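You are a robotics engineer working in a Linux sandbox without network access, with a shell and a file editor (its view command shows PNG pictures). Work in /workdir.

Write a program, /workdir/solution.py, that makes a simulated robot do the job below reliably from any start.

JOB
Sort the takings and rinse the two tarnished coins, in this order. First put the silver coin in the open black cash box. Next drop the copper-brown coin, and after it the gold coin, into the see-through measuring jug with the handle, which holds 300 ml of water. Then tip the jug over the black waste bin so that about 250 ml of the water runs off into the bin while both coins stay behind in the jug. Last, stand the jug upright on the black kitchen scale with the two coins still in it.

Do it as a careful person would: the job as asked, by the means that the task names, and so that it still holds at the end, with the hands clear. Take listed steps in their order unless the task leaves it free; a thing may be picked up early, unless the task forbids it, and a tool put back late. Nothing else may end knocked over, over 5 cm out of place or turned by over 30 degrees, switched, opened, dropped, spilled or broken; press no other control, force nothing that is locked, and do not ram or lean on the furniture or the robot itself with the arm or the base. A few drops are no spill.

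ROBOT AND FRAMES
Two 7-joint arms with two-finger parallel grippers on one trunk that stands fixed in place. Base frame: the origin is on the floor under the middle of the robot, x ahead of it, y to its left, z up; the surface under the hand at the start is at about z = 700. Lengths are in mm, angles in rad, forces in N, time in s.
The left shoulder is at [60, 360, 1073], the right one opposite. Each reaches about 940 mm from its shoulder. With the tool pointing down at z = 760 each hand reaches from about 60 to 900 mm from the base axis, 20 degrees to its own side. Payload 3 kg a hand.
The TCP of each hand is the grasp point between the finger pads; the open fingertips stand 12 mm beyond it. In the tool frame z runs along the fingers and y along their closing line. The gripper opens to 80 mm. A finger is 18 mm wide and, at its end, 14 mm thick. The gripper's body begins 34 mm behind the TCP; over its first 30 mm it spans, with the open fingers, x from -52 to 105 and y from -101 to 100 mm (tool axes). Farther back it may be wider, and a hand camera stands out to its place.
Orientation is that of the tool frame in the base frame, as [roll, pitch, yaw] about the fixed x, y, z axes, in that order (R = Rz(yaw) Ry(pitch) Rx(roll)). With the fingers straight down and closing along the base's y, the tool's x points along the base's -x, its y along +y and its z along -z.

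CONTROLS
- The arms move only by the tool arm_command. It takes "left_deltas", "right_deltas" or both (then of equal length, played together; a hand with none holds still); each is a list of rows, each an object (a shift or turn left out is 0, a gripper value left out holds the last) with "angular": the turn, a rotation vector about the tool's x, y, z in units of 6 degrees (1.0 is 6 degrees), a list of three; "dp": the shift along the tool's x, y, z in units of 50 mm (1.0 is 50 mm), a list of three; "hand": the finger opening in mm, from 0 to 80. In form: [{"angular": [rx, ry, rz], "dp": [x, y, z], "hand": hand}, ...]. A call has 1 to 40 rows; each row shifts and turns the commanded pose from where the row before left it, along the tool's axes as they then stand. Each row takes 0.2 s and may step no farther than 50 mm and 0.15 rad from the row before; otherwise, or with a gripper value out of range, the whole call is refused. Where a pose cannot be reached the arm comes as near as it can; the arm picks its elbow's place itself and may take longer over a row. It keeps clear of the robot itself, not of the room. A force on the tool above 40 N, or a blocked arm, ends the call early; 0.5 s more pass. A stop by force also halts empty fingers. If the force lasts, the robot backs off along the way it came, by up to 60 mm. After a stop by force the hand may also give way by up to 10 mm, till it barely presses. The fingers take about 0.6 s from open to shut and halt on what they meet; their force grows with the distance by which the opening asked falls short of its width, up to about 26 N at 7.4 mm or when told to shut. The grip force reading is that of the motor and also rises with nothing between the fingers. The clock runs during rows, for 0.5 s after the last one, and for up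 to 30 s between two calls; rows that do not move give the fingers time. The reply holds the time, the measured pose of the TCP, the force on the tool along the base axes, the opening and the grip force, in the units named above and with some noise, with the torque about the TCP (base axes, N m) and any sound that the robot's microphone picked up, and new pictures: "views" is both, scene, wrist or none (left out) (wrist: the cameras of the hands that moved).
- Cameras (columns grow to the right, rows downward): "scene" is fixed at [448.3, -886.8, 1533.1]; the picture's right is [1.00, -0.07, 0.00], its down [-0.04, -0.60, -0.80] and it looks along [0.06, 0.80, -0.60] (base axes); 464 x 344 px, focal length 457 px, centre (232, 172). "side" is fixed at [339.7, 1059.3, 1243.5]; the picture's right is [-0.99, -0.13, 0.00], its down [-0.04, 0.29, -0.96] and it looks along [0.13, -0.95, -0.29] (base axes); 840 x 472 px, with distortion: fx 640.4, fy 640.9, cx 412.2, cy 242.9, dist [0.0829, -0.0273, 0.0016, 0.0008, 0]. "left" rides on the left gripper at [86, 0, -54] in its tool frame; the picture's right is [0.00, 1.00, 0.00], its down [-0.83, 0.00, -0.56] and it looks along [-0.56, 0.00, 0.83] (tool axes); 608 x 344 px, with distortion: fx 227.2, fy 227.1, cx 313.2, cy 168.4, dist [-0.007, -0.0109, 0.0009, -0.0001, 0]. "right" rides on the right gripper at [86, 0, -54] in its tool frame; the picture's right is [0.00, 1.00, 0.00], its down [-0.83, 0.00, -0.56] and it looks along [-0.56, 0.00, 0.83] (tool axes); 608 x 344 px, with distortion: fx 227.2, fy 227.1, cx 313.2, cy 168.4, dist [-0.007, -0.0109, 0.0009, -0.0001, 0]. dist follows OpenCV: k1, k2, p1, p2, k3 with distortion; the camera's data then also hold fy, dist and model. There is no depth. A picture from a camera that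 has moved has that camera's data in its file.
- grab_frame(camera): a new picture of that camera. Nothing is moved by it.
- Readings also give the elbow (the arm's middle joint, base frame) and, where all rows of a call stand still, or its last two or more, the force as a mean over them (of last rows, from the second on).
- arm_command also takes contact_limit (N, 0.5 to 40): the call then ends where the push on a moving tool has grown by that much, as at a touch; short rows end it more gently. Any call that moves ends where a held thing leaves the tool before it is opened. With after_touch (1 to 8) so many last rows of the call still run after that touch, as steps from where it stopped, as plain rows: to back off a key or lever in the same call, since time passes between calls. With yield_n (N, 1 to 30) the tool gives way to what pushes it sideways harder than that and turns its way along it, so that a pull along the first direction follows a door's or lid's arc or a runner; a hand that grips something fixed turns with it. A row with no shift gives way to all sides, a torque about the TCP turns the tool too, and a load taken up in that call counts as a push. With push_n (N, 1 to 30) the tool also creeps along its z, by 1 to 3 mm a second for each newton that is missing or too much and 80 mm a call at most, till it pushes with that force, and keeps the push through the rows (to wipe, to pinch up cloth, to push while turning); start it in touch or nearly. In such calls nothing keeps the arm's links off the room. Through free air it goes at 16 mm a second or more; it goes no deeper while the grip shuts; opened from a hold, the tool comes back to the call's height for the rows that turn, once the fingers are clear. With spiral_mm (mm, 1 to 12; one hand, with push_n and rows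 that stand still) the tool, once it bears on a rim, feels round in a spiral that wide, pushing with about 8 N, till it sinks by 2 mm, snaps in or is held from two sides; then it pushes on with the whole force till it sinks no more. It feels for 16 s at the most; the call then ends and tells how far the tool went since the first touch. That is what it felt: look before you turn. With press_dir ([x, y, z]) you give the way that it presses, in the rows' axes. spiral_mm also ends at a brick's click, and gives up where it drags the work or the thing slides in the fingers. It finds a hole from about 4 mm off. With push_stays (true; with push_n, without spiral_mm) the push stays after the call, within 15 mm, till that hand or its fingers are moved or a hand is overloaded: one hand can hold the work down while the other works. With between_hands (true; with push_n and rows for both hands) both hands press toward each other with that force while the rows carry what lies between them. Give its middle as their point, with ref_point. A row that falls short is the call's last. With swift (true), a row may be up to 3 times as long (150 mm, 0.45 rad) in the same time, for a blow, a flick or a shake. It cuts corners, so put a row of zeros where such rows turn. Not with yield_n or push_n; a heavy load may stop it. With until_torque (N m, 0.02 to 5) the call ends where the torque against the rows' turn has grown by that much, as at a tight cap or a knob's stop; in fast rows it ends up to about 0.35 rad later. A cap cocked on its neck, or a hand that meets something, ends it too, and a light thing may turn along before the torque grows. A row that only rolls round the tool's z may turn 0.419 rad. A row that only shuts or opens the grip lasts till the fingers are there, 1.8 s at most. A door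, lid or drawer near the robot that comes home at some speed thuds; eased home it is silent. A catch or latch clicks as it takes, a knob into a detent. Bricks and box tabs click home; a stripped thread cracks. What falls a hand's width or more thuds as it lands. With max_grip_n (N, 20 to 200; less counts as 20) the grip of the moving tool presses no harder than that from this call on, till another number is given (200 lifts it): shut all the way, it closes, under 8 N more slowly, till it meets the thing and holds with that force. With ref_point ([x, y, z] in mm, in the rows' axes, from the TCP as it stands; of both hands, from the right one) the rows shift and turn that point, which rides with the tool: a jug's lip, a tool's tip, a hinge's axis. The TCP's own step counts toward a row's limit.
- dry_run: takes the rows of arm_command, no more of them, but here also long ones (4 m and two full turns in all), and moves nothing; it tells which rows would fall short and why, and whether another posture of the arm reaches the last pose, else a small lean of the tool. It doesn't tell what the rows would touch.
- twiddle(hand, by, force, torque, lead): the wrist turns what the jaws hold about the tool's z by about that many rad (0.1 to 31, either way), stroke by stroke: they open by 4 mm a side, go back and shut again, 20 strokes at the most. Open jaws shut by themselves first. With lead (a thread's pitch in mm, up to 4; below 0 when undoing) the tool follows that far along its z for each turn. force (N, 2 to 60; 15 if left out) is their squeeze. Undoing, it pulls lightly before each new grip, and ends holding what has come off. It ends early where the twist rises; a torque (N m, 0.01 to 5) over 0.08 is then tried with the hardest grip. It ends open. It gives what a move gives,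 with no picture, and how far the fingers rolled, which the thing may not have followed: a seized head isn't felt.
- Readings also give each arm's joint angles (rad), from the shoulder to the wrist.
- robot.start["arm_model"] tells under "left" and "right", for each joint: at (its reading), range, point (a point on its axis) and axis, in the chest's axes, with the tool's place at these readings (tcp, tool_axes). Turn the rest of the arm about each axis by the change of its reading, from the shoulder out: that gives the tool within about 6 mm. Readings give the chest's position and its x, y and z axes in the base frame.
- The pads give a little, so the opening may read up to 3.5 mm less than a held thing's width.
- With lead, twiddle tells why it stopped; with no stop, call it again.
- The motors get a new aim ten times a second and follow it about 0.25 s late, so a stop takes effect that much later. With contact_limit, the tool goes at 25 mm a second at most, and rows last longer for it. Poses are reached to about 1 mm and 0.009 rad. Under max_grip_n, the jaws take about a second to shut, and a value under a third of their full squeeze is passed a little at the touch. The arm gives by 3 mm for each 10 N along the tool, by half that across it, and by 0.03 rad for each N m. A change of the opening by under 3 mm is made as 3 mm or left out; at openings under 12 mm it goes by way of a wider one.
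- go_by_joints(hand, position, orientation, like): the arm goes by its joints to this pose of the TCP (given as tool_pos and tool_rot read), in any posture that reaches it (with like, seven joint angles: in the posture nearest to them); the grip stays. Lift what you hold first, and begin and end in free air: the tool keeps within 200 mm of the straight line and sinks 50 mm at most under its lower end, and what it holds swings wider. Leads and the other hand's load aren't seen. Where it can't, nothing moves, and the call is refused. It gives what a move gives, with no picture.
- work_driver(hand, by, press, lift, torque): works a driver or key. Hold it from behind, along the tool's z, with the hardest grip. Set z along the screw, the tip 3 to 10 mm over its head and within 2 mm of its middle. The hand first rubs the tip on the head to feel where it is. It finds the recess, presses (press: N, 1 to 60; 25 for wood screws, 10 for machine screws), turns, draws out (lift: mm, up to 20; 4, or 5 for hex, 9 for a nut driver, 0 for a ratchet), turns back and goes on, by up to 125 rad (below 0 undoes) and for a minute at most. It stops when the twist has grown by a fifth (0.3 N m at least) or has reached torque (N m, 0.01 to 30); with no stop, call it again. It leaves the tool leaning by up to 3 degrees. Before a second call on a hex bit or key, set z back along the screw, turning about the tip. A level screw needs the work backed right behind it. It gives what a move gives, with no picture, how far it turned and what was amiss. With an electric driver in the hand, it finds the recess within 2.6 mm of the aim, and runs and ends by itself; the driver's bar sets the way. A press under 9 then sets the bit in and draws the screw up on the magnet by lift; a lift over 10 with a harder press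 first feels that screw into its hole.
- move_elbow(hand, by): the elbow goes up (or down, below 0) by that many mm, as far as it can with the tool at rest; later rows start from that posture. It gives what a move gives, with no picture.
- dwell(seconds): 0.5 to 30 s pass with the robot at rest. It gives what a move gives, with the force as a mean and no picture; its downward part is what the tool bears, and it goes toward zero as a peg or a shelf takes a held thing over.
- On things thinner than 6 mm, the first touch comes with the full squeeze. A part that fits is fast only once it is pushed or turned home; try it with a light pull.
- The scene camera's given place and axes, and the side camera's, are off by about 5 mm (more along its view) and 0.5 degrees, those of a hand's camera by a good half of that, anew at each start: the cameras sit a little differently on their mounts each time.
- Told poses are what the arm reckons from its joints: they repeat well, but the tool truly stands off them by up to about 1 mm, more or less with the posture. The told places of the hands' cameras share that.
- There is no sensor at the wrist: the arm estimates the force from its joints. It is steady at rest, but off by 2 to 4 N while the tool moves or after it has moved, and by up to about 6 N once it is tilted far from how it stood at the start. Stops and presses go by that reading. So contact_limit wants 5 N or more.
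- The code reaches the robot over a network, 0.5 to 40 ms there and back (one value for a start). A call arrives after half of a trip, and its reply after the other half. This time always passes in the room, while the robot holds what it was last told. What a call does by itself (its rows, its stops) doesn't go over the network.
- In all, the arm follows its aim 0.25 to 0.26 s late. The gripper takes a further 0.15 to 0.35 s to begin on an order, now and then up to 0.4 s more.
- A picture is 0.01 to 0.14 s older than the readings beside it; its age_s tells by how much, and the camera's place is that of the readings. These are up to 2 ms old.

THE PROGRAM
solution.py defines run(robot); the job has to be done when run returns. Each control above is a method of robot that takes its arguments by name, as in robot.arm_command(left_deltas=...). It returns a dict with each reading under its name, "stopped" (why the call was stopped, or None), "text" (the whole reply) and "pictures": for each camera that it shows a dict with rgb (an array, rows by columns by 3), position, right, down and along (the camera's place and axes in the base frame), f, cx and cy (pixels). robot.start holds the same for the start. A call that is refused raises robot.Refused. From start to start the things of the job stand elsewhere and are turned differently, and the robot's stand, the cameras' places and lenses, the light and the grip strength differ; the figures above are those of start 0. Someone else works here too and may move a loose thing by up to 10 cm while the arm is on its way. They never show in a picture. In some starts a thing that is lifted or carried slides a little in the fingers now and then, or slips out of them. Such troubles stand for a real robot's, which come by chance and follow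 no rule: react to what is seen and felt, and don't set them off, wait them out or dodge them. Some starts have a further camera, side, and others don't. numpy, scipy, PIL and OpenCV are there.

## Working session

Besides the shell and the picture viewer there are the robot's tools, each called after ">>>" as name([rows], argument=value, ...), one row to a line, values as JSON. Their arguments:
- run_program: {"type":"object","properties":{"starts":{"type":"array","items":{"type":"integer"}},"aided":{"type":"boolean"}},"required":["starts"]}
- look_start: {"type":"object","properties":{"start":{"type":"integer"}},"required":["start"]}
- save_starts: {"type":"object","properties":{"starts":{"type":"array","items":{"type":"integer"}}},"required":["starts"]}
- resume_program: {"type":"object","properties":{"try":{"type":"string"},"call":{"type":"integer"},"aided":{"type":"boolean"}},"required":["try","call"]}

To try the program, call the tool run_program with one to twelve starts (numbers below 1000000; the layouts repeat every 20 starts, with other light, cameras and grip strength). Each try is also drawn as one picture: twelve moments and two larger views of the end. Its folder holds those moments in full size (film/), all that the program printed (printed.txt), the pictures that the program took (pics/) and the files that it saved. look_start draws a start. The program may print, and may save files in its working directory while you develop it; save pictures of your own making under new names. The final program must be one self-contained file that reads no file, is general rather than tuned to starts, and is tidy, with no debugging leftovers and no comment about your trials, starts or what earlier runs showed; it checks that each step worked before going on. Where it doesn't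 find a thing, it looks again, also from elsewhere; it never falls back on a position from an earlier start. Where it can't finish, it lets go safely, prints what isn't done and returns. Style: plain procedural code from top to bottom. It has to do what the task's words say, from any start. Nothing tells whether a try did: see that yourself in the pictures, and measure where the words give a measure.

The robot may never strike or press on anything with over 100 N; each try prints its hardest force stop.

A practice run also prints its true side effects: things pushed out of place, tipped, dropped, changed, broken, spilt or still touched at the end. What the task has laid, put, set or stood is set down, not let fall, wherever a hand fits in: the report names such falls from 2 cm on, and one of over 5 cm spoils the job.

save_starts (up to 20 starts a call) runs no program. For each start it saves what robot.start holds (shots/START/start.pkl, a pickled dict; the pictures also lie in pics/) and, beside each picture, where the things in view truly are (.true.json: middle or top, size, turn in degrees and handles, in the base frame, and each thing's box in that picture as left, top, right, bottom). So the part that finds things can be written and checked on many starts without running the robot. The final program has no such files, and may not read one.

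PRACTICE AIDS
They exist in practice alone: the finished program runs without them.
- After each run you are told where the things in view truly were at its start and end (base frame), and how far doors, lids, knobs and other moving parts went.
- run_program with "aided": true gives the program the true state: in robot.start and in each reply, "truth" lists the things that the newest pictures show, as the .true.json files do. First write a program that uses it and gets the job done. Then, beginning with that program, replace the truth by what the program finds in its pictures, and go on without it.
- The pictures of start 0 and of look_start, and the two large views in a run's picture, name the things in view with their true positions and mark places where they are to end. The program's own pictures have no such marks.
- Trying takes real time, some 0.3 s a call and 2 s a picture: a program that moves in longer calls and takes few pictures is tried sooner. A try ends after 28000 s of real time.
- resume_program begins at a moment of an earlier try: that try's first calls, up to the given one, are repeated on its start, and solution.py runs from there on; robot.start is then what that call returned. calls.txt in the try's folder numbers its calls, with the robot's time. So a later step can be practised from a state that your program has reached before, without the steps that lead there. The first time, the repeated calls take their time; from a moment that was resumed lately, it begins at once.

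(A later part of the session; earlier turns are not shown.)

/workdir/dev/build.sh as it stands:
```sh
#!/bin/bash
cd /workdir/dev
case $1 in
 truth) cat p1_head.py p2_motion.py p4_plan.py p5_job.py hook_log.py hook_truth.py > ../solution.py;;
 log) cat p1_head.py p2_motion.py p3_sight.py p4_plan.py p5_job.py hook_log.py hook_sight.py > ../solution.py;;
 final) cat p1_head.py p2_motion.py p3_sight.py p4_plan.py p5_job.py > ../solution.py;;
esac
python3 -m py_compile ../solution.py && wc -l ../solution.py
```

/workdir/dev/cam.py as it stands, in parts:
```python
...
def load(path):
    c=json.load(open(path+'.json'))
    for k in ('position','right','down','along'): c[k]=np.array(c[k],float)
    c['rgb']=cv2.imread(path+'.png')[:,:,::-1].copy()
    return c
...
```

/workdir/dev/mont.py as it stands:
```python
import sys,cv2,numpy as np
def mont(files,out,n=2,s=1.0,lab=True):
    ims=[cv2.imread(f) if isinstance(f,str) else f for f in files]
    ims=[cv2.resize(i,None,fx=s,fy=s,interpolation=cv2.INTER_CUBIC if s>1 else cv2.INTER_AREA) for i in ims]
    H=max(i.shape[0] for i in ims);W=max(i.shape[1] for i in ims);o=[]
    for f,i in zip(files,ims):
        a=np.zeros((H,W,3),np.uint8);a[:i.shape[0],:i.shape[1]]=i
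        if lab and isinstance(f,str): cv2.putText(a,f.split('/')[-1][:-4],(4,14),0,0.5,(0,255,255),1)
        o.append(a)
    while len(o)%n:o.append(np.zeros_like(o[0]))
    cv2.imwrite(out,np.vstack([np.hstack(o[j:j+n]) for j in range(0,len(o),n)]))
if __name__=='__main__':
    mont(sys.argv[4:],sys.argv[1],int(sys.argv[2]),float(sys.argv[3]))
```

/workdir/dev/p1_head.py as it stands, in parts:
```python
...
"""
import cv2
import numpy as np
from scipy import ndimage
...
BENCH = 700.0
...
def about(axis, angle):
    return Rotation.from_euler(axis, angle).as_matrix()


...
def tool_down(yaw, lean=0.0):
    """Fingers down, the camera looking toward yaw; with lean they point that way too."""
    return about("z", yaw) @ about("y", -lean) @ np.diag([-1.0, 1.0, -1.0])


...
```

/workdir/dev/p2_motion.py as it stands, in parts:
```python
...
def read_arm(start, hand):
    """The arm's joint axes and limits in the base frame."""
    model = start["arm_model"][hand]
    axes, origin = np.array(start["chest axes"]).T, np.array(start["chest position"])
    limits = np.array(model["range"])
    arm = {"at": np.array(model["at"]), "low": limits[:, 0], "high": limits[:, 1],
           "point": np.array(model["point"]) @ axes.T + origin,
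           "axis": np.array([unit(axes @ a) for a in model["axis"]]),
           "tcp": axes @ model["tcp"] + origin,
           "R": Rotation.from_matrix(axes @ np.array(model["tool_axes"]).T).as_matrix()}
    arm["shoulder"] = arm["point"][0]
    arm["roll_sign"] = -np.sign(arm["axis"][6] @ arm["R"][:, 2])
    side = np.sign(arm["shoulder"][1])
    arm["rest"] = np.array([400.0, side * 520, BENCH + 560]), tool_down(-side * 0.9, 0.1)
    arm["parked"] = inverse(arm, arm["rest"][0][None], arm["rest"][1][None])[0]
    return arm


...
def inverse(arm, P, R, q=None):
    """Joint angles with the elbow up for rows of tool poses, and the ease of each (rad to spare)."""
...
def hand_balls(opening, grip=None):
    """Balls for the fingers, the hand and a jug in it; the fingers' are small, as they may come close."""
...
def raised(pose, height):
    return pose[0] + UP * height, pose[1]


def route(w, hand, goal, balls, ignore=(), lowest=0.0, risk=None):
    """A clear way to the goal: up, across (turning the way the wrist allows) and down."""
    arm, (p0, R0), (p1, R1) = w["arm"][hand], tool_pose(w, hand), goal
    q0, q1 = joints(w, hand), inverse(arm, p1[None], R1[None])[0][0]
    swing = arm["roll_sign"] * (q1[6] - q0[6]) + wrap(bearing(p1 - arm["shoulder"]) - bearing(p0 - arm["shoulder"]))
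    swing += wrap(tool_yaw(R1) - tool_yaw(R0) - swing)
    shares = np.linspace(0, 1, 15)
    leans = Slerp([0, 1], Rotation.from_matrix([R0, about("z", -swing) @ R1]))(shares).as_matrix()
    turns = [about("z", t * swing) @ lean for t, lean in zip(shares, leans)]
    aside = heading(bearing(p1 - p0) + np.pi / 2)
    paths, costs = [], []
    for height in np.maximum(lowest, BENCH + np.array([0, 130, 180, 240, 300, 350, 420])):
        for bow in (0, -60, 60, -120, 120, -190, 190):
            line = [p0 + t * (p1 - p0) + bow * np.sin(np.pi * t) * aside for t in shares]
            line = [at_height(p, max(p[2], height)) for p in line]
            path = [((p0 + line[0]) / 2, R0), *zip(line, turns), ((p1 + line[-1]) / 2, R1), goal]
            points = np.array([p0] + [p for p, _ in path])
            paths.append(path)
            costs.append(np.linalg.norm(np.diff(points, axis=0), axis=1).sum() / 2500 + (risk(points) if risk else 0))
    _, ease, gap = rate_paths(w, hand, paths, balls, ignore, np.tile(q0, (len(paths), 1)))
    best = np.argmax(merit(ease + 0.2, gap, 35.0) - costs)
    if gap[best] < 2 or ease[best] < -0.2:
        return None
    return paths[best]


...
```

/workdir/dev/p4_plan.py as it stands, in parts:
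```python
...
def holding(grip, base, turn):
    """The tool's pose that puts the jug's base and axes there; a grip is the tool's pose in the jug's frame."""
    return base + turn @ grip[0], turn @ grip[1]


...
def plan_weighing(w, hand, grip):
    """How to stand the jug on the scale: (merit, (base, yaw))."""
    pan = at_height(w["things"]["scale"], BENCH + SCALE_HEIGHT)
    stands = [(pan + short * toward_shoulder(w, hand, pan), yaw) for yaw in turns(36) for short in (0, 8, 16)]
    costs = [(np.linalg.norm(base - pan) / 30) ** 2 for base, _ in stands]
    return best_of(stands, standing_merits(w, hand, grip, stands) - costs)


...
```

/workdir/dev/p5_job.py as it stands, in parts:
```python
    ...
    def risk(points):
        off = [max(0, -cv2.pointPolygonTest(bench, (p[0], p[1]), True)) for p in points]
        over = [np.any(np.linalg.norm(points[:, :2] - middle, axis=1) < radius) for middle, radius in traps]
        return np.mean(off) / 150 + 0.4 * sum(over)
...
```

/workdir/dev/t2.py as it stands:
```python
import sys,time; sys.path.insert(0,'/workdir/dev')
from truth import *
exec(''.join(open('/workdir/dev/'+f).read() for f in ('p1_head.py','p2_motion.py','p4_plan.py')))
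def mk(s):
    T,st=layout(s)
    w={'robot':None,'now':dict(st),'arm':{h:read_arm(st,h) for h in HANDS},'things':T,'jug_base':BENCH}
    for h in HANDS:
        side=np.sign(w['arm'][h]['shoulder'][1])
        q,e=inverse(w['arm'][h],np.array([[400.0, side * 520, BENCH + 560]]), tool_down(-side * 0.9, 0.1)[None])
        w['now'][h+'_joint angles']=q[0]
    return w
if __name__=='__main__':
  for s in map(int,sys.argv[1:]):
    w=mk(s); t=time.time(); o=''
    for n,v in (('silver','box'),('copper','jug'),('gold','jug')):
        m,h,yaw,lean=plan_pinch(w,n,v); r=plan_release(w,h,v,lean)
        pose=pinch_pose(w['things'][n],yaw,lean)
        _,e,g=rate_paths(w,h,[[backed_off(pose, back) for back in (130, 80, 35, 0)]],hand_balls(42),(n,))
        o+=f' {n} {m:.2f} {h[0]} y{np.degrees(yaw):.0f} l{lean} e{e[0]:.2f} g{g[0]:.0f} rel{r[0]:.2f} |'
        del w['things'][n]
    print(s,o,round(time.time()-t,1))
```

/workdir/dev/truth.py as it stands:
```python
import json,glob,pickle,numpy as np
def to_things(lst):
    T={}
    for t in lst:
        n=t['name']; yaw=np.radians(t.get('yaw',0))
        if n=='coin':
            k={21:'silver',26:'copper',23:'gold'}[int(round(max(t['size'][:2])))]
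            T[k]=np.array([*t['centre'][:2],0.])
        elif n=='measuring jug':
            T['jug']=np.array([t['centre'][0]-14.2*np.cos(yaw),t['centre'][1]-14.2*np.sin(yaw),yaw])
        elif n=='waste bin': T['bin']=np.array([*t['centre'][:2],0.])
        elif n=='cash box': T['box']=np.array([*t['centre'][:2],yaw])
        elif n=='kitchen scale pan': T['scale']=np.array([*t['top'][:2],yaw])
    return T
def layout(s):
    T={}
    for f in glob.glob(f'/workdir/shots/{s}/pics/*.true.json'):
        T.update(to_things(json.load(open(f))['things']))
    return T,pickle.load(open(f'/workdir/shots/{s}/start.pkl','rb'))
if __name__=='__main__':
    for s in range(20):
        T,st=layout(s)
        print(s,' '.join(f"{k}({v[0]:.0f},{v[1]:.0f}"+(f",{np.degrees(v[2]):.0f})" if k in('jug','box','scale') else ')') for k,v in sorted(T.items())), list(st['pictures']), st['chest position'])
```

```bash
cd /workdir; ls runs/008_start0; cut -c1-250 runs/008_start0/trace.txt
```

```text
calls.txt
film
film.png
looks.pkl
pics
printed.txt
solution.py
trace.txt
1 2.7 move<reach<travel<park right 9 [400.1, -520.0, 1260.1] [-3.14, 0.103, -2.239] F [1.2, 0.5, -2.0] w 80.0 q [0.07, -0.63, -0.39, 2.14, -0.13, 1.55, -1.16]  
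2 4.7 move<reach<travel<survey left 6 [419.4, 119.8, 1199.9] [3.136, -0.244, -3.042] F [0.5, -0.1, 0.4] w 80.0 q [0.31, -0.28, 0.18, 2.0, 0.18, 1.62, 0.57]  
4 7.0 move<reach<travel<survey left 8 [659.8, 261.7, 1187.0] [-3.131, -0.208, 3.044] F [-0.7, -1.2, 1.8] w 80.0 q [0.14, 0.31, 0.02, 1.32, 0.02, 1.72, 0.06]  
6 9.7 move<reach<travel<park left 10 [400.2, 520.0, 1260.9] [3.131, 0.101, 2.237] F [0.9, -0.8, 0.6] w 80.0 q [-0.0, -0.62, -0.34, 2.15, -0.11, 1.54, -1.19]  
7 12.2 move<reach<travel<survey right 9 [399.6, -219.9, 1199.8] [-3.14, -0.25, 3.039] F [-0.1, -1.6, -1.0] w 80.0 q [-0.01, -0.47, 0.27, 2.16, 0.2, 1.68, 0.32]  
9 14.3 move<reach<travel<survey right 7 [640.1, -149.8, 1159.7] [-3.14, -0.258, -3.14] F [0.3, -1.1, -1.2] w 80.0 q [0.06, 0.39, 0.34, 1.3, -0.03, 1.71, 0.39]  
11 17.6 move<reach<travel<park right 12 [399.1, -520.2, 1257.8] [-3.136, 0.107, -2.241] F [-0.3, 1.2, -0.4] w 80.0 q [-0.16, -0.6, -0.23, 2.16, -0.03, 1.53, -1.26]  
15 19.5 set_opening<pick_up_coin<move_coin<run right 1 [399.3, -520.1, 1257.7] [-3.136, 0.105, -2.241] F [-0.3, 1.2, -0.3] w 42.0 q [-0.16, -0.6, -0.23, 2.16, -0.03, 1.53, -1.26]  
16 23.0 move<reach<travel<pick_up_coin right 14 [397.0, -121.9, 842.3] [3.142, -0.099, -2.491] F [0.9, -1.2, -0.3] w 42.0 q [0.05, 0.14, 0.54, 2.62, -0.16, 0.51, 0.08]  
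  check jug 0.0
20 23.9 move<reach<pick_up_coin<move_coin right 1 [397.9, -122.9, 843.3] [3.14, -0.098, -2.491] F [0.8, -0.8, -0.1] w 42.0 q [0.04, 0.13, 0.54, 2.62, -0.15, 0.51, 0.07]  
  check silver 0.0
22 25.6 move<reach<pick_up_coin<move_coin right 6 [389.6, -129.6, 740.0] [3.14, -0.101, -2.48] F [0.1, -1.1, -0.8] w 42.0 q [0.2, 0.46, 0.29, 2.56, -0.56, 0.28, 0.36]  
  check silver 0.0
24 26.9 move<reach<pick_up_coin<move_coin right 4 [388.0, -130.8, 720.1] [3.14, -0.103, -2.491] F [0.6, -0.3, -1.9] w 42.0 q [0.26, 0.52, 0.23, 2.54, -0.6, 0.24, 0.4]  
25 29.0 move<touch_down<pick_up_coin<move_coin right 11 [388.6, -130.7, 713.2] [3.14, -0.103, -2.491] F [0.6, -0.3, -1.5] w 42.0 q [0.27, 0.55, 0.21, 2.52, -0.61, 0.22, 0.42] stopped in row 8 (right hand): the force on the tool changed by as much as 
26 30.3 set_opening<pick_up_coin<move_coin<run right 1 [387.7, -130.4, 713.1] [3.14, -0.103, -2.482] F [1.8, -0.7, -0.9] w 19.8 q [0.27, 0.55, 0.21, 2.53, -0.62, 0.22, 0.41]  
27 31.6 move<pick_up_coin<move_coin<run right 4 [388.3, -130.6, 724.5] [-3.138, -0.096, -2.49] F [1.6, -1.1, -1.7] w 19.8 q [0.26, 0.51, 0.23, 2.55, -0.6, 0.23, 0.41]  
   TRUTH silver moved [ 390. -129.] -> [ 396. -124.] [396.0, -124.0, 791.0] -98.0 0
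28 33.5 move<pick_up_coin<move_coin<run right 7 [394.5, -125.3, 803.0] [3.14, -0.1, -2.489] F [1.7, -0.3, -2.6] w 19.8 q [0.06, 0.27, 0.48, 2.61, -0.34, 0.42, 0.2]  
   TRUTH silver moved [ 396. -124.] -> [ 774. -311.] [774.0, -311.0, 813.0] 137.0 0
29 38.4 move<reach<deliver_coin<move_coin right 21 [773.9, -308.6, 825.3] [-3.138, -0.098, 1.623] F [-0.9, 1.1, -0.2] w 19.8 q [-0.02, 0.83, 0.09, 1.48, 0.04, 0.84, 1.54]  
  check box 0.0
33 40.0 move<reach<deliver_coin<move_coin right 5 [772.5, -309.2, 763.3] [3.138, -0.098, 1.623] F [1.0, 0.2, -0.2] w 19.8 q [-0.01, 0.94, 0.08, 1.46, 0.04, 0.75, 1.52]  
  check box 0.0
37 41.4 move<reach<deliver_coin<move_coin right 4 [772.6, -308.8, 734.1] [3.138, -0.106, 1.623] F [0.1, 0.3, 0.5] w 19.8 q [-0.01, 1.0, 0.09, 1.42, 0.05, 0.72, 1.51]  
38 45.3 move<touch_down<deliver_coin<move_coin right 20 [773.2, -308.2, 716.9] [3.14, -0.098, 1.623] F [-0.4, 0.1, -0.7] w 19.8 q [-0.0, 1.04, 0.08, 1.39, 0.05, 0.71, 1.52] stopped in row 17 (right hand): the force on the tool changed by as much as w
39 46.4 set_opening<deliver_coin<move_coin<run right 1 [773.3, -308.2, 716.9] [3.14, -0.098, 1.623] F [-0.4, 0.1, -0.7] w 31.7 q [-0.0, 1.04, 0.08, 1.39, 0.05, 0.71, 1.52]  
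41 49.3 move<deliver_coin<move_coin<run right 7 [772.4, -308.5, 824.4] [-3.136, -0.098, 1.622] F [-0.4, 0.3, -1.4] w 31.7 q [-0.0, 0.82, 0.07, 1.49, 0.06, 0.84, 1.52]  
  arrived silver True [773.0, -310.0, 705.0] 0 49.3
44 54.4 move<reach<travel<park right 19 [400.3, -521.2, 1259.5] [3.14, 0.103, -2.241] F [1.2, 0.8, -0.3] w 31.7 q [-0.22, -0.58, -0.19, 2.14, -0.0, 1.54, -1.29]  
45 55.5 set_opening<pick_up_coin<move_coin<run left 1 [400.2, 519.9, 1260.9] [3.133, 0.098, 2.239] F [0.6, -0.6, 1.0] w 42.0 q [-0.0, -0.62, -0.34, 2.15, -0.11, 1.54, -1.18]  
46 60.4 move<reach<travel<pick_up_coin left 21 [405.8, -249.6, 842.0] [3.138, 0.0, -3.14] F [1.0, -0.4, 1.7] w 42.0 q [0.64, 0.83, 0.51, 1.55, -0.48, 0.9, 1.32]  
  check jug 0.0
50 61.2 move<reach<pick_up_coin<move_coin left 1 [405.4, -250.7, 841.9] [3.14, 0.002, -3.141] F [1.9, 0.4, 0.4] w 42.0 q [0.64, 0.83, 0.51, 1.55, -0.48, 0.89, 1.32]  
  check copper 0.0
52 62.9 move<reach<pick_up_coin<move_coin left 6 [404.8, -250.4, 740.1] [-3.135, 0.002, -3.142] F [2.3, -0.9, 1.6] w 42.0 q [0.7, 1.01, 0.43, 1.49, -0.53, 0.75, 1.34]  
  check copper 0.0
54 64.3 move<reach<pick_up_coin<move_coin left 4 [404.8, -249.4, 719.1] [3.14, 0.0, 3.141] F [0.8, -0.4, 1.5] w 42.0 q [0.72, 1.06, 0.41, 1.46, -0.54, 0.74, 1.35]  
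55 66.4 move<touch_down<pick_up_coin<move_coin left 11 [404.9, -249.6, 712.0] [3.14, 0.0, 3.141] F [0.0, -0.6, 1.6] w 42.0 q [0.72, 1.07, 0.4, 1.44, -0.54, 0.74, 1.34] stopped in row 8 (left hand): the force on the tool changed by as much as was aske
56 68.0 set_opening<pick_up_coin<move_coin<run left 1 [404.9, -249.6, 712.0] [3.14, 0.0, 3.141] F [0.2, -0.8, 1.3] w 24.5 q [0.72, 1.07, 0.4, 1.44, -0.54, 0.74, 1.34]  
57 69.6 move<pick_up_coin<move_coin<run left 5 [405.2, -250.0, 724.4] [3.14, 0.0, 3.141] F [1.4, -0.6, -1.5] w 24.5 q [0.72, 1.05, 0.41, 1.46, -0.53, 0.74, 1.34]  
58 71.5 move<pick_up_coin<move_coin<run left 7 [405.2, -249.6, 801.3] [-3.141, -0.005, -3.142] F [0.9, -0.5, -1.0] w 24.5 q [0.68, 0.89, 0.46, 1.54, -0.48, 0.83, 1.31]  
   TRUTH copper moved [ 405. -250.] -> [528. -61.] [528.0, -61.0, 932.0] -90.0 0
59 74.2 move<reach<deliver_coin<move_coin left 10 [528.0, -60.6, 943.0] [-3.138, -0.002, -3.142] F [0.7, -1.4, 0.6] w 24.5 q [0.22, 0.45, 0.56, 1.88, -0.29, 0.89, 0.92]  
  check jug 0.0
63 75.8 move<reach<deliver_coin<move_coin left 5 [529.4, -61.6, 882.8] [-3.138, 0.007, 3.14] F [0.2, -0.1, 2.0] w 24.5 q [0.26, 0.55, 0.5, 1.9, -0.37, 0.78, 0.96]  
  check jug 0.0
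67 77.6 move<reach<deliver_coin<move_coin left 6 [529.3, -59.5, 833.0] [3.141, -0.005, 3.141] F [0.0, -1.0, 1.8] w 24.5 q [0.27, 0.65, 0.48, 1.89, -0.44, 0.72, 1.0]  
68 78.5 set_opening<deliver_coin<move_coin<run left 1 [529.2, -59.6, 833.0] [3.141, -0.005, 3.141] F [0.1, -0.9, 1.6] w 37.4 q [0.27, 0.65, 0.48, 1.89, -0.44, 0.72, 1.0]  
70 81.4 move<deliver_coin<move_coin<run left 7 [529.1, -61.8, 942.9] [-3.14, 0.005, -3.142] F [0.4, -0.6, -0.3] w 37.4 q [0.22, 0.45, 0.56, 1.88, -0.3, 0.9, 0.93]  
  arrived copper True [529.0, -60.0, 705.0] 0 81.4
73 86.3 move<reach<travel<park left 17 [398.5, 519.2, 1262.8] [-3.14, 0.101, 2.245] F [0.2, -1.2, 0.0] w 37.4 q [-0.14, -0.6, -0.25, 2.14, -0.04, 1.55, -1.24]  
74 87.4 set_opening<pick_up_coin<move_coin<run right 1 [400.7, -521.2, 1259.5] [3.14, 0.103, -2.241] F [1.7, 1.4, -0.3] w 41.8 q [-0.22, -0.58, -0.19, 2.14, -0.0, 1.54, -1.29]  
75 91.9 move<reach<travel<pick_up_coin right 19 [403.3, 149.7, 842.3] [3.14, -0.005, -2.878] F [0.6, 0.1, -0.4] w 41.8 q [0.34, 0.65, 0.67, 1.94, -0.58, 0.75, 1.08]  
  check jug 0.0
79 92.7 move<reach<pick_up_coin<move_coin right 1 [406.1, 149.5, 841.7] [3.141, 0.003, -2.878] F [-0.6, 1.7, 0.0] w 41.8 q [0.35, 0.65, 0.66, 1.94, -0.59, 0.74, 1.09]  
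  check gold 0.0
81 94.4 move<reach<pick_up_coin<move_coin right 6 [405.4, 150.4, 739.8] [-3.14, 0.003, -2.88] F [1.9, 0.7, -0.2] w 41.8 q [0.45, 0.86, 0.52, 1.86, -0.72, 0.61, 1.17]  
  check gold 0.0
83 95.8 move<reach<pick_up_coin<move_coin right 4 [405.5, 150.4, 719.2] [3.141, 0.003, -2.878] F [1.3, 0.0, 1.3] w 41.8 q [0.47, 0.91, 0.49, 1.84, -0.74, 0.59, 1.18]  
84 97.8 move<touch_down<pick_up_coin<move_coin right 11 [405.1, 149.9, 712.2] [3.14, -0.003, -2.88] F [-0.2, -0.1, -0.4] w 42.0 q [0.48, 0.92, 0.49, 1.83, -0.74, 0.58, 1.18] stopped in row 8 (right hand): the force on the tool changed by as much as w
85 99.1 set_opening<pick_up_coin<move_coin<run right 1 [404.7, 149.8, 712.2] [3.14, -0.004, -2.888] F [0.0, -0.4, -0.8] w 21.9 q [0.48, 0.92, 0.49, 1.83, -0.74, 0.58, 1.18]  
86 100.4 move<pick_up_coin<move_coin<run right 4 [405.5, 149.3, 724.1] [3.14, -0.003, -2.878] F [0.4, 0.5, -1.3] w 21.9 q [0.46, 0.89, 0.5, 1.85, -0.73, 0.6, 1.17]  
87 102.4 move<pick_up_coin<move_coin<run right 7 [404.4, 151.2, 801.8] [-3.138, 0.003, -2.878] F [1.1, 0.0, -2.3] w 21.9 q [0.4, 0.73, 0.59, 1.92, -0.63, 0.69, 1.12]  
   TRUTH gold moved [404. 151.] -> [529. -60.] [529.0, -60.0, 931.0] -104.0 0
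88 108.3 move<reach<deliver_coin<move_coin right 26 [528.7, -60.6, 942.5] [-3.142, 0.002, -3.14] F [-0.6, 0.1, -0.9] w 21.9 q [-0.11, 0.25, 0.69, 2.17, -0.22, 0.78, 0.72]  
  check jug 0.0
92 109.7 move<reach<deliver_coin<move_coin right 4 [528.6, -61.6, 883.8] [-3.142, 0.002, -3.14] F [0.9, -0.6, 0.1] w 21.9 q [-0.05, 0.37, 0.61, 2.19, -0.34, 0.67, 0.8]  
  check jug 0.0
96 111.5 move<reach<deliver_coin<move_coin right 6 [529.5, -61.2, 833.1] [-3.142, 0.0, 3.135] F [0.0, 0.0, -0.7] w 21.9 q [0.02, 0.48, 0.53, 2.18, -0.44, 0.58, 0.88]  
   TRUTH gold moved [529. -61.] -> [533. -59.] [533.0, -59.0, 707.0] 129.0 180
97 112.6 set_opening<deliver_coin<move_coin<run right 1 [529.5, -61.2, 833.1] [-3.142, 0.002, 3.135] F [0.1, 0.0, -1.0] w 33.8 q [0.02, 0.48, 0.53, 2.18, -0.44, 0.58, 0.88]  
99 115.5 move<deliver_coin<move_coin<run right 7 [529.1, -60.1, 942.7] [3.14, -0.005, -3.14] F [0.2, -0.4, -1.4] w 33.8 q [-0.08, 0.25, 0.66, 2.17, -0.21, 0.79, 0.71]  
  arrived gold True [533.0, -59.0, 707.0] 180 115.5
102 123.0 move<reach<travel<park right 14 [400.8, -519.4, 1261.3] [-3.138, 0.101, -2.24] F [1.2, 1.7, -0.8] w 33.8 q [-0.29, -0.58, -0.14, 2.14, 0.02, 1.54, -1.31]  
103 124.1 set_opening<take_jug<get_jug<pour_off left 1 [398.8, 519.0, 1262.7] [3.142, 0.098, 2.246] F [0.3, -0.8, 0.7] w 75.4 q [-0.14, -0.6, -0.25, 2.14, -0.04, 1.55, -1.24]  
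104 128.6 move<reach<travel<take_jug left 15 [480.1, -1.1, 945.1] [-3.14, -0.002, 0.695] F [0.3, 0.2, -0.5] w 75.4 q [0.48, 0.19, 0.23, 2.18, -0.06, 0.78, -1.69]  
105 130.0 move<reach<take_jug<get_jug left 1 [478.5, -2.0, 943.8] [3.14, 0.004, 0.702] F [1.3, 0.0, 1.2] w 75.4 q [0.48, 0.19, 0.23, 2.19, -0.06, 0.77, -1.69]  
  check jug 0.0
109 131.4 move<reach<take_jug<get_jug left 4 [478.9, -0.6, 875.8] [3.14, 0.004, 0.702] F [1.1, -1.2, 0.9] w 75.4 q [0.49, 0.32, 0.22, 2.21, -0.11, 0.62, -1.66]  
  check jug 0.0
113 132.2 move<reach<take_jug<get_jug left 1 [478.9, -1.7, 871.7] [-3.136, -0.003, 0.693] F [0.5, -0.3, 1.0] w 75.4 q [0.5, 0.33, 0.21, 2.21, -0.12, 0.62, -1.65]  
114 135.4 move<take_jug<get_jug<pour_off left 13 [478.8, -0.9, 814.1] [3.137, -0.006, 0.698] F [2.1, -0.7, 2.1] w 75.4 q [0.52, 0.46, 0.18, 2.2, -0.18, 0.49, -1.61]  
115 137.0 set_opening<take_jug<get_jug<pour_off left 1 [479.2, -1.3, 814.4] [3.141, -0.005, 0.698] F [2.8, -1.4, 2.2] w 48.5 q [0.52, 0.46, 0.18, 2.2, -0.18, 0.5, -1.61]  
   TRUTH copper moved [529. -60.] -> [526. -56.] [526.0, -56.0, 712.0] -90.0 2
   TRUTH gold moved [533. -59.] -> [529. -55.] [529.0, -55.0, 714.0] 129.0 178
116 138.7 move<take_jug<get_jug<pour_off left 5 [478.9, -0.8, 825.4] [-3.14, 0.002, 0.698] F [0.6, 0.1, -4.9] w 48.1 q [0.5, 0.43, 0.2, 2.2, -0.16, 0.52, -1.62]  
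117 140.6 move<take_jug<get_jug<pour_off left 7 [478.9, -0.6, 884.5] [3.135, 0.002, 0.698] F [1.3, 0.5, -4.8] w 48.1 q [0.47, 0.3, 0.24, 2.22, -0.12, 0.63, -1.65]  
  grip: expected centre [520. -50. 843.] yaw 130 tilt 0.4 true [518.0, -48.0, 840.0] 130.0 2
   TRUTH copper moved [526. -56.] -> [488. 435.] [488.0, 435.0, 1000.0] -115.0 2
   TRUTH jug moved [527. -59.] -> [488. 432.] [484.0, 446.0, 1068.0] 106.0 2
   TRUTH gold moved [530. -56.] -> [492. 434.] [492.0, 434.0, 1002.0] 105.0 178
119 147.7 move<reach<carry_jug<pour_off left 31 [467.5, 505.3, 1113.3] [-3.139, -0.004, 0.269] F [-0.7, -0.4, -4.4] w 48.1 q [0.14, -0.42, -0.43, 2.36, -0.19, 1.18, -3.06]  
  grip: expected centre [ 485.  444. 1072.] yaw 105 tilt 0.3 true [484.0, 446.0, 1068.0] 106.0 2
  check bin 0.0
   TRUTH copper moved [488. 435.] -> [469. 502.] [469.0, 502.0, 1031.0] -129.0 48
   TRUTH jug moved [488. 432.] -> [481. 456.] [478.0, 470.0, 1096.0] 104.0 48
   TRUTH gold moved [492. 434.] -> [478. 487.] [478.0, 487.0, 1014.0] 113.0 132
124 151.9 move<reach<tip_jug<pour_off left 18 [475.3, 479.9, 1170.9] [-2.346, 0.004, 0.251] F [0.5, 1.6, -4.5] w 48.1 q [0.12, -0.31, -0.06, 2.24, -0.77, 1.54, -2.68]  
   TRUTH copper moved [469. 502.] -> [469. 505.] [469.0, 505.0, 1031.0] -129.0 49
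   TRUTH jug moved [481. 456.] -> [481. 459.] [477.0, 473.0, 1094.0] 106.0 49
   TRUTH gold moved [478. 487.] -> [477. 492.] [477.0, 492.0, 1013.0] 114.0 131
125 152.6 move<reach<tip_jug<pour_off left 1 [475.2, 481.5, 1169.9] [-2.33, -0.002, 0.267] F [0.1, 0.2, -2.7] w 48.1 q [0.11, -0.3, -0.06, 2.23, -0.78, 1.55, -2.66]  
126 153.3 move<reach<tip_jug<pour_off left 1 [475.0, 481.1, 1170.5] [-2.338, 0.002, 0.267] F [0.2, 0.1, -2.9] w 48.1 q [0.11, -0.31, -0.06, 2.23, -0.77, 1.55, -2.66]  
  grip: expected centre [ 479.  467. 1096.] yaw 105 tilt 46.0 true [477.0, 472.0, 1095.0] 105.0 48
  check bin 0.0
   TRUTH copper moved [468. 504.] -> [450. 500.] [450.0, 500.0, 1022.0] -74.0 64
   TRUTH jug moved [481. 458.] -> [483. 450.] [479.0, 464.0, 1090.0] 106.0 64
   TRUTH gold moved [477. 490.] -> [474. 503.] [474.0, 503.0, 1016.0] 144.0 116
131 158.0 move<reach<tip_jug<pour_off left 20 [481.6, 452.9, 1165.1] [-2.063, -0.007, 0.259] F [1.7, 1.6, -3.1] w 48.1 q [0.14, -0.2, 0.05, 2.22, -0.92, 1.71, -2.53]  
  grip: expected centre [ 480.  459. 1089.] yaw 106 tilt 61.8 true [479.0, 464.0, 1090.0] 106.0 64
   TRUTH jug moved [483. 450.] -> [485. 441.] [481.0, 455.0, 1085.0] 105.0 74
   TRUTH gold moved [474. 503.] -> [472. 506.] [472.0, 506.0, 1019.0] 158.0 106
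133 161.1 move<reach<tip_jug<pour_off left 13 [487.9, 432.0, 1156.9] [-1.887, 0.005, 0.26] F [0.2, 1.8, -2.4] w 48.1 q [0.17, -0.1, 0.11, 2.19, -1.0, 1.84, -2.46]  
  grip: expected centre [ 483.  451. 1083.] yaw 104 tilt 71.9 true [481.0, 455.0, 1085.0] 105.0 74
   TRUTH jug moved [485. 441.] -> [487. 435.] [483.0, 449.0, 1078.0] 106.0 80
135 163.5 move<reach<tip_jug<pour_off left 9 [491.5, 419.1, 1147.5] [-1.786, -0.002, 0.26] F [1.4, 1.2, -1.8] w 47.9 q [0.19, -0.03, 0.14, 2.18, -1.04, 1.91, -2.4]  
  grip: expected centre [ 485.  445. 1076.] yaw 105 tilt 77.7 true [483.0, 449.0, 1078.0] 106.0 80
   TRUTH copper moved [450. 501.] -> [452. 492.] [452.0, 492.0, 1020.0] -76.0 52
   TRUTH jug moved [487. 435.] -> [481. 457.] [477.0, 471.0, 1095.0] 105.0 52
   TRUTH gold moved [473. 506.] -> [476. 494.] [476.0, 494.0, 1014.0] 137.0 128
138 172.3 move<reach<tip_jug<pour_off left 14 [476.6, 474.8, 1170.3] [-2.265, 0.002, 0.262] F [0.8, -0.2, -0.8] w 47.9 q [0.12, -0.28, -0.03, 2.23, -0.81, 1.59, -2.63]  
   TRUTH copper moved [452. 492.] -> [477. 402.] [477.0, 402.0, 998.0] -76.0 3
   TRUTH jug moved [481. 457.] -> [489. 432.] [485.0, 446.0, 1068.0] 105.0 3
   TRUTH gold moved [476. 494.] -> [501. 402.] [501.0, 402.0, 998.0] 126.0 177
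139 175.8 move<reach<tip_jug<pour_off left 14 [469.4, 504.3, 1113.6] [-3.135, -0.002, 0.262] F [0.3, 0.3, -0.1] w 47.9 q [0.14, -0.42, -0.43, 2.35, -0.19, 1.18, -3.06]  
140 176.5 move<reach<tip_jug<pour_off left 1 [468.3, 504.7, 1113.2] [3.132, 0.005, 0.262] F [1.0, 1.1, -1.2] w 47.9 q [0.14, -0.42, -0.44, 2.35, -0.18, 1.18, -3.07]  
141 177.2 move<reach<tip_jug<pour_off left 1 [468.4, 504.7, 1112.6] [-3.14, -0.007, 0.262] F [2.3, 0.7, -0.8] w 47.9 q [0.14, -0.42, -0.43, 2.36, -0.19, 1.17, -3.06]  
   TRUTH copper moved [477. 402.] -> [498. -66.] [498.0, -66.0, 768.0] -130.0 2
   TRUTH jug moved [488. 432.] -> [530. -58.] [539.0, -47.0, 837.0] 50.0 2
   TRUTH gold moved [501. 402.] -> [512. -86.] [512.0, -86.0, 768.0] 71.0 178
142 184.7 move<reach<carry_jug<restand_jug left 32 [578.0, -0.7, 882.4] [3.141, 0.0, -0.698] F [0.7, -0.2, -1.2] w 47.9 q [0.58, 0.49, 0.04, 1.9, -0.02, 0.75, -3.22]  
  grip: expected centre [537. -50. 841.] yaw 50 tilt 0.0 true [539.0, -47.0, 837.0] 50.0 2
144 186.5 move<reach<stand_jug<restand_jug left 6 [578.4, -1.5, 828.2] [3.141, 0.002, -0.698] F [0.7, -0.3, -0.4] w 47.9 q [0.6, 0.59, 0.01, 1.89, -0.01, 0.66, -3.22]  
145 189.2 move<touch_down<stand_jug<restand_jug left 18 [579.1, -0.7, 818.6] [3.13, 0.0, -0.703] F [-0.2, -0.1, -1.3] w 47.9 q [0.58, 0.61, 0.02, 1.89, -0.0, 0.64, -3.24] stopped in row 11 (left hand): the force on the tool changed by as much as was 
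146 190.4 set_opening<stand_jug<restand_jug<let_go_safely left 1 [579.3, -0.8, 818.8] [3.138, 0.005, -0.694] F [1.2, 1.2, 0.7] w 54.0 q [0.59, 0.61, 0.02, 1.88, -0.01, 0.65, -3.22]  
147 191.5 set_opening<stand_jug<restand_jug<let_go_safely left 1 [579.3, -0.8, 818.8] [3.138, 0.005, -0.694] F [0.6, 0.8, 0.5] w 76.0 q [0.59, 0.61, 0.02, 1.88, -0.01, 0.65, -3.22]  
148 194.4 move<stand_jug<restand_jug<let_go_safely left 12 [578.6, -0.9, 944.4] [-3.141, -0.002, -0.703] F [1.1, -0.9, -1.4] w 76.0 q [0.56, 0.39, 0.05, 1.88, -0.03, 0.87, -3.22]  
149 199.7 move<reach<travel<park left 23 [399.4, 519.3, 1259.9] [-3.142, 0.103, 2.246] F [1.5, -1.0, 0.2] w 76.0 q [-0.08, -0.61, -0.29, 2.15, -0.07, 1.54, -1.22]  
```

View /workdir/runs/008_start0/film.png

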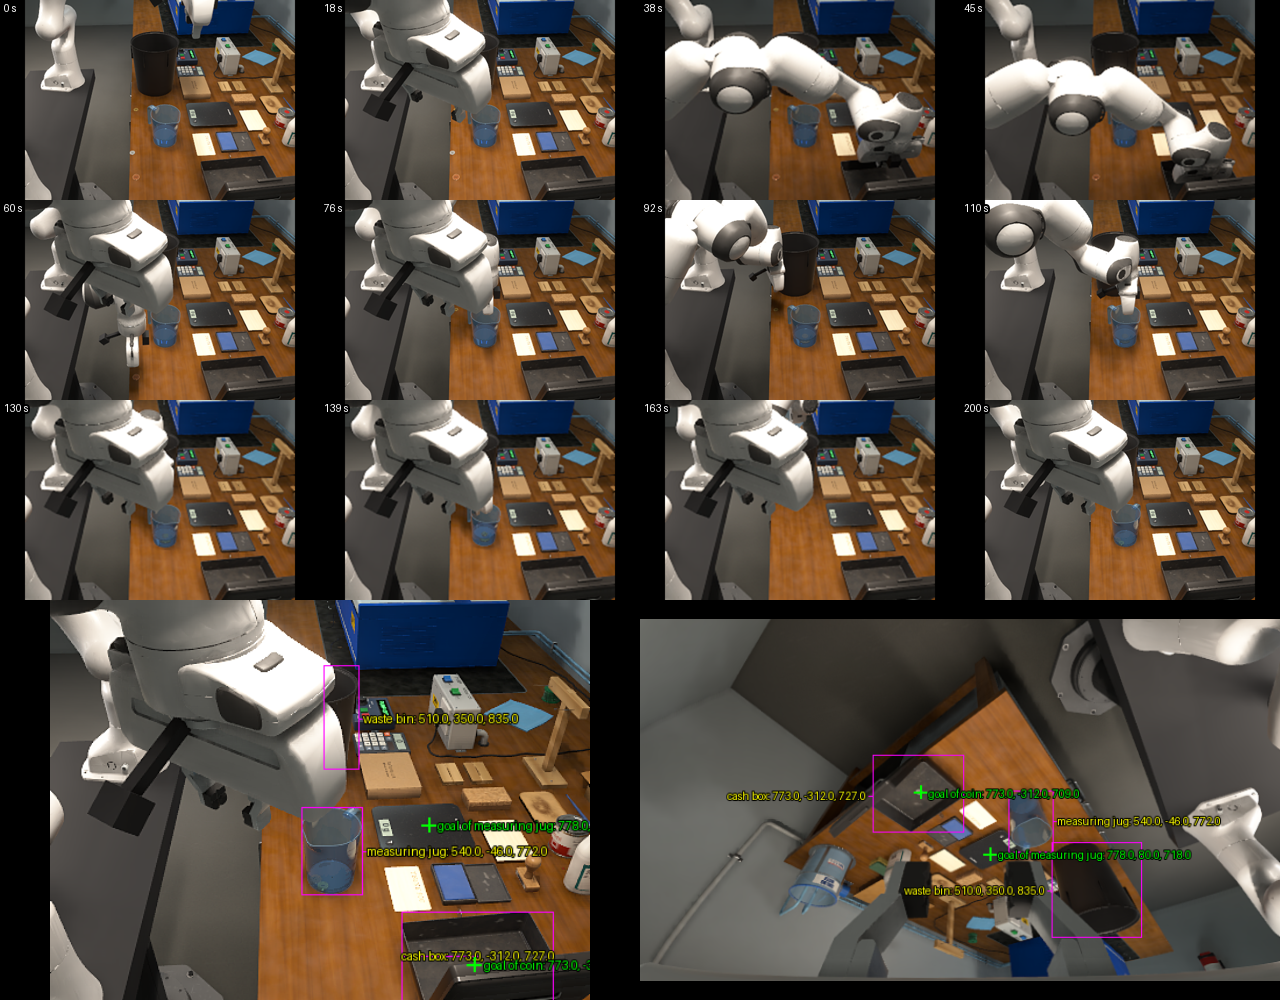

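```bash
cd /workdir/dev; cat > lk.py <<'E'
import pickle,cv2,numpy as np,glob,sys
def looks(run):
    out=[]
    with open(f'/workdir/runs/{run}/looks.pkl','rb') as f:
        while True:
            try: out.append(pickle.load(f))
            except EOFError: break
    return out
def pics(L):
    return {c:dict(p,rgb=cv2.imdecode(p['rgb'],1)) for c,p in L['pictures'].items()}
def state(L):
    import copy
    w=copy.deepcopy(L['state']); w['now']=dict(L['now']); w['robot']=None; return w
E
cat > t6.py <<'E'
from t2 import *
from lk import *
Ls=looks('008_start0'); w=state(Ls[-2])
w['now'].update({'left_tool_pos':[468.4, 504.7, 1112.6],'left_tool_rot':[-3.14, -0.007, 0.262],'left_joint angles':[0.14, -0.42, -0.43, 2.36, -0.19, 1.17, -3.06]})
m,(base,yaw)=plan_weighing(w,*w['held']); print(m,base,yaw)
goal=raised(holding(w['held'][1],base,about('z',yaw)),70)
print(inverse(w['arm']['left'],goal[0][None],goal[1][None]))
_r=rate_paths
def rate_paths(*a):
    r=_r(*a); print(np.round(r[1],2).reshape(7,7)); print(np.round(r[2]).reshape(7,7)); return r
route(w,'left',goal,hand_balls(50,w['held'][1]),('jug',),914)
E
python3 t6.py
```

```text
0.0 [778.  80. 718.] 1.2217304763960306
(array([[ 0.16649105,  0.93174257,  0.17206226,  1.08367825, -0.15195661,
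         1.13777086, -3.15648211]]), array([0.49125789]))
```

```bash
cd /workdir/dev; sed -i 's/^def rate_paths(\*a):/def rp(*a):/; s/^route(w/import t2; t2.rate_paths=rp\nroute(w/' t6.py; python3 t6.py
```

```text
0.0 [778.  80. 718.] 1.2217304763960306
(array([[ 0.16649105,  0.93174257,  0.17206226,  1.08367825, -0.15195661,
         1.13777086, -3.15648211]]), array([0.49125789]))
[[ 0.5   0.49  0.45  0.49  0.41  0.47  0.37]
 [ 0.5   0.49  0.45  0.49  0.41  0.47  0.37]
 [ 0.5   0.49  0.45  0.49  0.41  0.47  0.37]
 [ 0.49  0.49  0.45  0.48  0.41  0.47  0.37]
 [ 0.48  0.47  0.45  0.47  0.41  0.47  0.37]
 [ 0.34  0.34  0.34  0.34  0.34  0.34  0.34]
 [-0.32 -0.32 -0.32 -0.32 -3.39 -0.32 -3.39]]
[[-51. -51. -51. -51. -34. -34. -19.]
 [-51. -51. -51. -51. -34. -34. -19.]
 [-51. -51. -51. -51. -34. -34. -19.]
 [-51. -51. -51. -51. -34. -34. -19.]
 [-51. -51. -51. -51. -34. -34. -19.]
 [-38. -38. -38. -38. -34. -34. -19.]
 [ 28.  28.  28.  28. -59.  28. -61.]]
```

```bash
cd /workdir/dev; python3 - <<'E'
s=open('p2_motion.py').read()
old=s[s.index("    paths, costs = [], []\n"):s.index("    _, ease, gap = rate_paths(w, hand, paths, balls, ignore, np.tile")]
new='''    from_ends = np.linalg.norm((p1 - p0)[:2]) * np.array([shares, 1 - shares])
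    paths, costs = [], []
    for height, slope, bow in product((0, 130, 180, 240, 300, 360, 430), (np.inf, 1.2, 0.5), (0, -70, 70, -150, 150)):
        line = p0 + np.outer(shares, p1 - p0) + np.outer(bow * np.sin(np.pi * shares), aside)
        ramps = ((from_ends + 1) * slope + [[p0[2]], [p1[2]]]).min(0)
        line[:, 2] = np.maximum(np.maximum(line[:, 2], lowest), np.minimum(BENCH + height, ramps))
        paths.append([((p0 + line[0]) / 2, R0), *zip(line, turned), ((p1 + line[-1]) / 2, R1), goal])
        points = np.vstack([p0, line, p1])
        costs.append(np.linalg.norm(np.diff(points, axis=0), axis=1).sum() / 2500 + (risk(points) if risk else 0))
'''
s=s.replace(old,new).replace("    turns = [about(\"z\", t * swing)","    turned = [about(\"z\", t * swing)")
s=s.replace("tool_down(-side * 0.9, 0.1)","tool_down(-side * 1.05, 0.35)")
open('p2_motion.py','w').write(s)
s=open('p1_head.py').read()
s=s.replace('import cv2\n','from itertools import product\n\nimport cv2\n')
open('p1_head.py','w').write(s)
E
sed -i 's/reshape(7,7)/reshape(7,15)/g' t6.py; python3 t6.py; ./build.sh truth
cat > lm.py <<'E'
# montage of the looks of a run: lm.py run out scale cols [tags] [cams]
from lk import *
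from mont import mont
run,out,sc,n=sys.argv[1:5]; tags=sys.argv[5].split(',') if len(sys.argv)>5 else None; cams=sys.argv[6] if len(sys.argv)>6 else 'all'
ims=[]
for i,L in enumerate(looks(run)):
    key=f"{L['tag']}:{L['name']}"
    if tags and not any(t in key or t==str(i) for t in tags): continue
    for c,p in pics(L).items():
        if cams=='own' and c!=L['hand']: continue
        im=p['rgb'][:,:,::-1].copy(); cv2.putText(im,f"{i} {key} {c}",(4,14),0,0.5,(0,255,255),1); ims.append(im)
mont(ims,out,int(n),float(sc))
E
python3 lm.py 008_start0 ../v/m.png 0.8 4 check,grip,arrived own
```

```text
0.0 [778.  80. 718.] 1.2217304763960306
(array([[ 0.16649105,  0.93174257,  0.17206226,  1.08367825, -0.15195661,
         1.13777086, -3.15648211]]), array([0.49125789]))
[[ 0.5   0.49  0.44  0.49  0.39  0.5   0.49  0.44  0.49  0.39  0.5   0.49
   0.44  0.49  0.39]
 [ 0.5   0.49  0.44  0.49  0.39  0.5   0.49  0.44  0.49  0.39  0.5   0.49
   0.44  0.49  0.39]
 [ 0.5   0.49  0.44  0.49  0.39  0.5   0.49  0.44  0.49  0.39  0.5   0.49
   0.44  0.49  0.39]
 [ 0.49  0.49  0.44  0.48  0.39  0.49  0.49  0.44  0.48  0.39  0.5   0.49
   0.44  0.49  0.39]
 [ 0.48  0.47  0.44  0.47  0.39  0.49  0.49  0.44  0.48  0.39  0.49  0.49
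   0.44  0.49  0.39]
 [ 0.29  0.29  0.29  0.29  0.29  0.49  0.49  0.44  0.48  0.39  0.49  0.49
   0.44  0.49  0.39]
 [-0.38 -0.35 -3.39 -0.38 -0.38  0.49  0.49  0.44  0.48  0.38  0.49  0.49
   0.44  0.49  0.38]]
[[-51. -51. -48. -37. -20. -51. -51. -48. -37. -20. -51. -51. -48. -37.
  -20.]
 [-51. -51. -48. -37. -20. -51. -51. -48. -37. -20. -51. -51. -48. -37.
  -20.]
 [-51. -51. -48. -37. -20. -51. -51. -48. -37. -20. -51. -51. -48. -37.
  -20.]
 [-51. -51. -48. -37. -20. -51. -51. -48. -37. -20. -51. -51. -48. -37.
  -20.]
 [-51. -51. -48. -37. -20. -51. -51. -48. -37. -20. -51. -51. -48. -37.
  -20.]
 [-28. -28. -28. -28. -20. -28. -28. -28. -28. -20. -46. -42. -29. -28.
  -20.]
 [ 33.  33. -59.  33.  33.  25.  25.  25.  25.  25. -46. -42. -29. -27.
  -10.]]
846 ../solution.py
```

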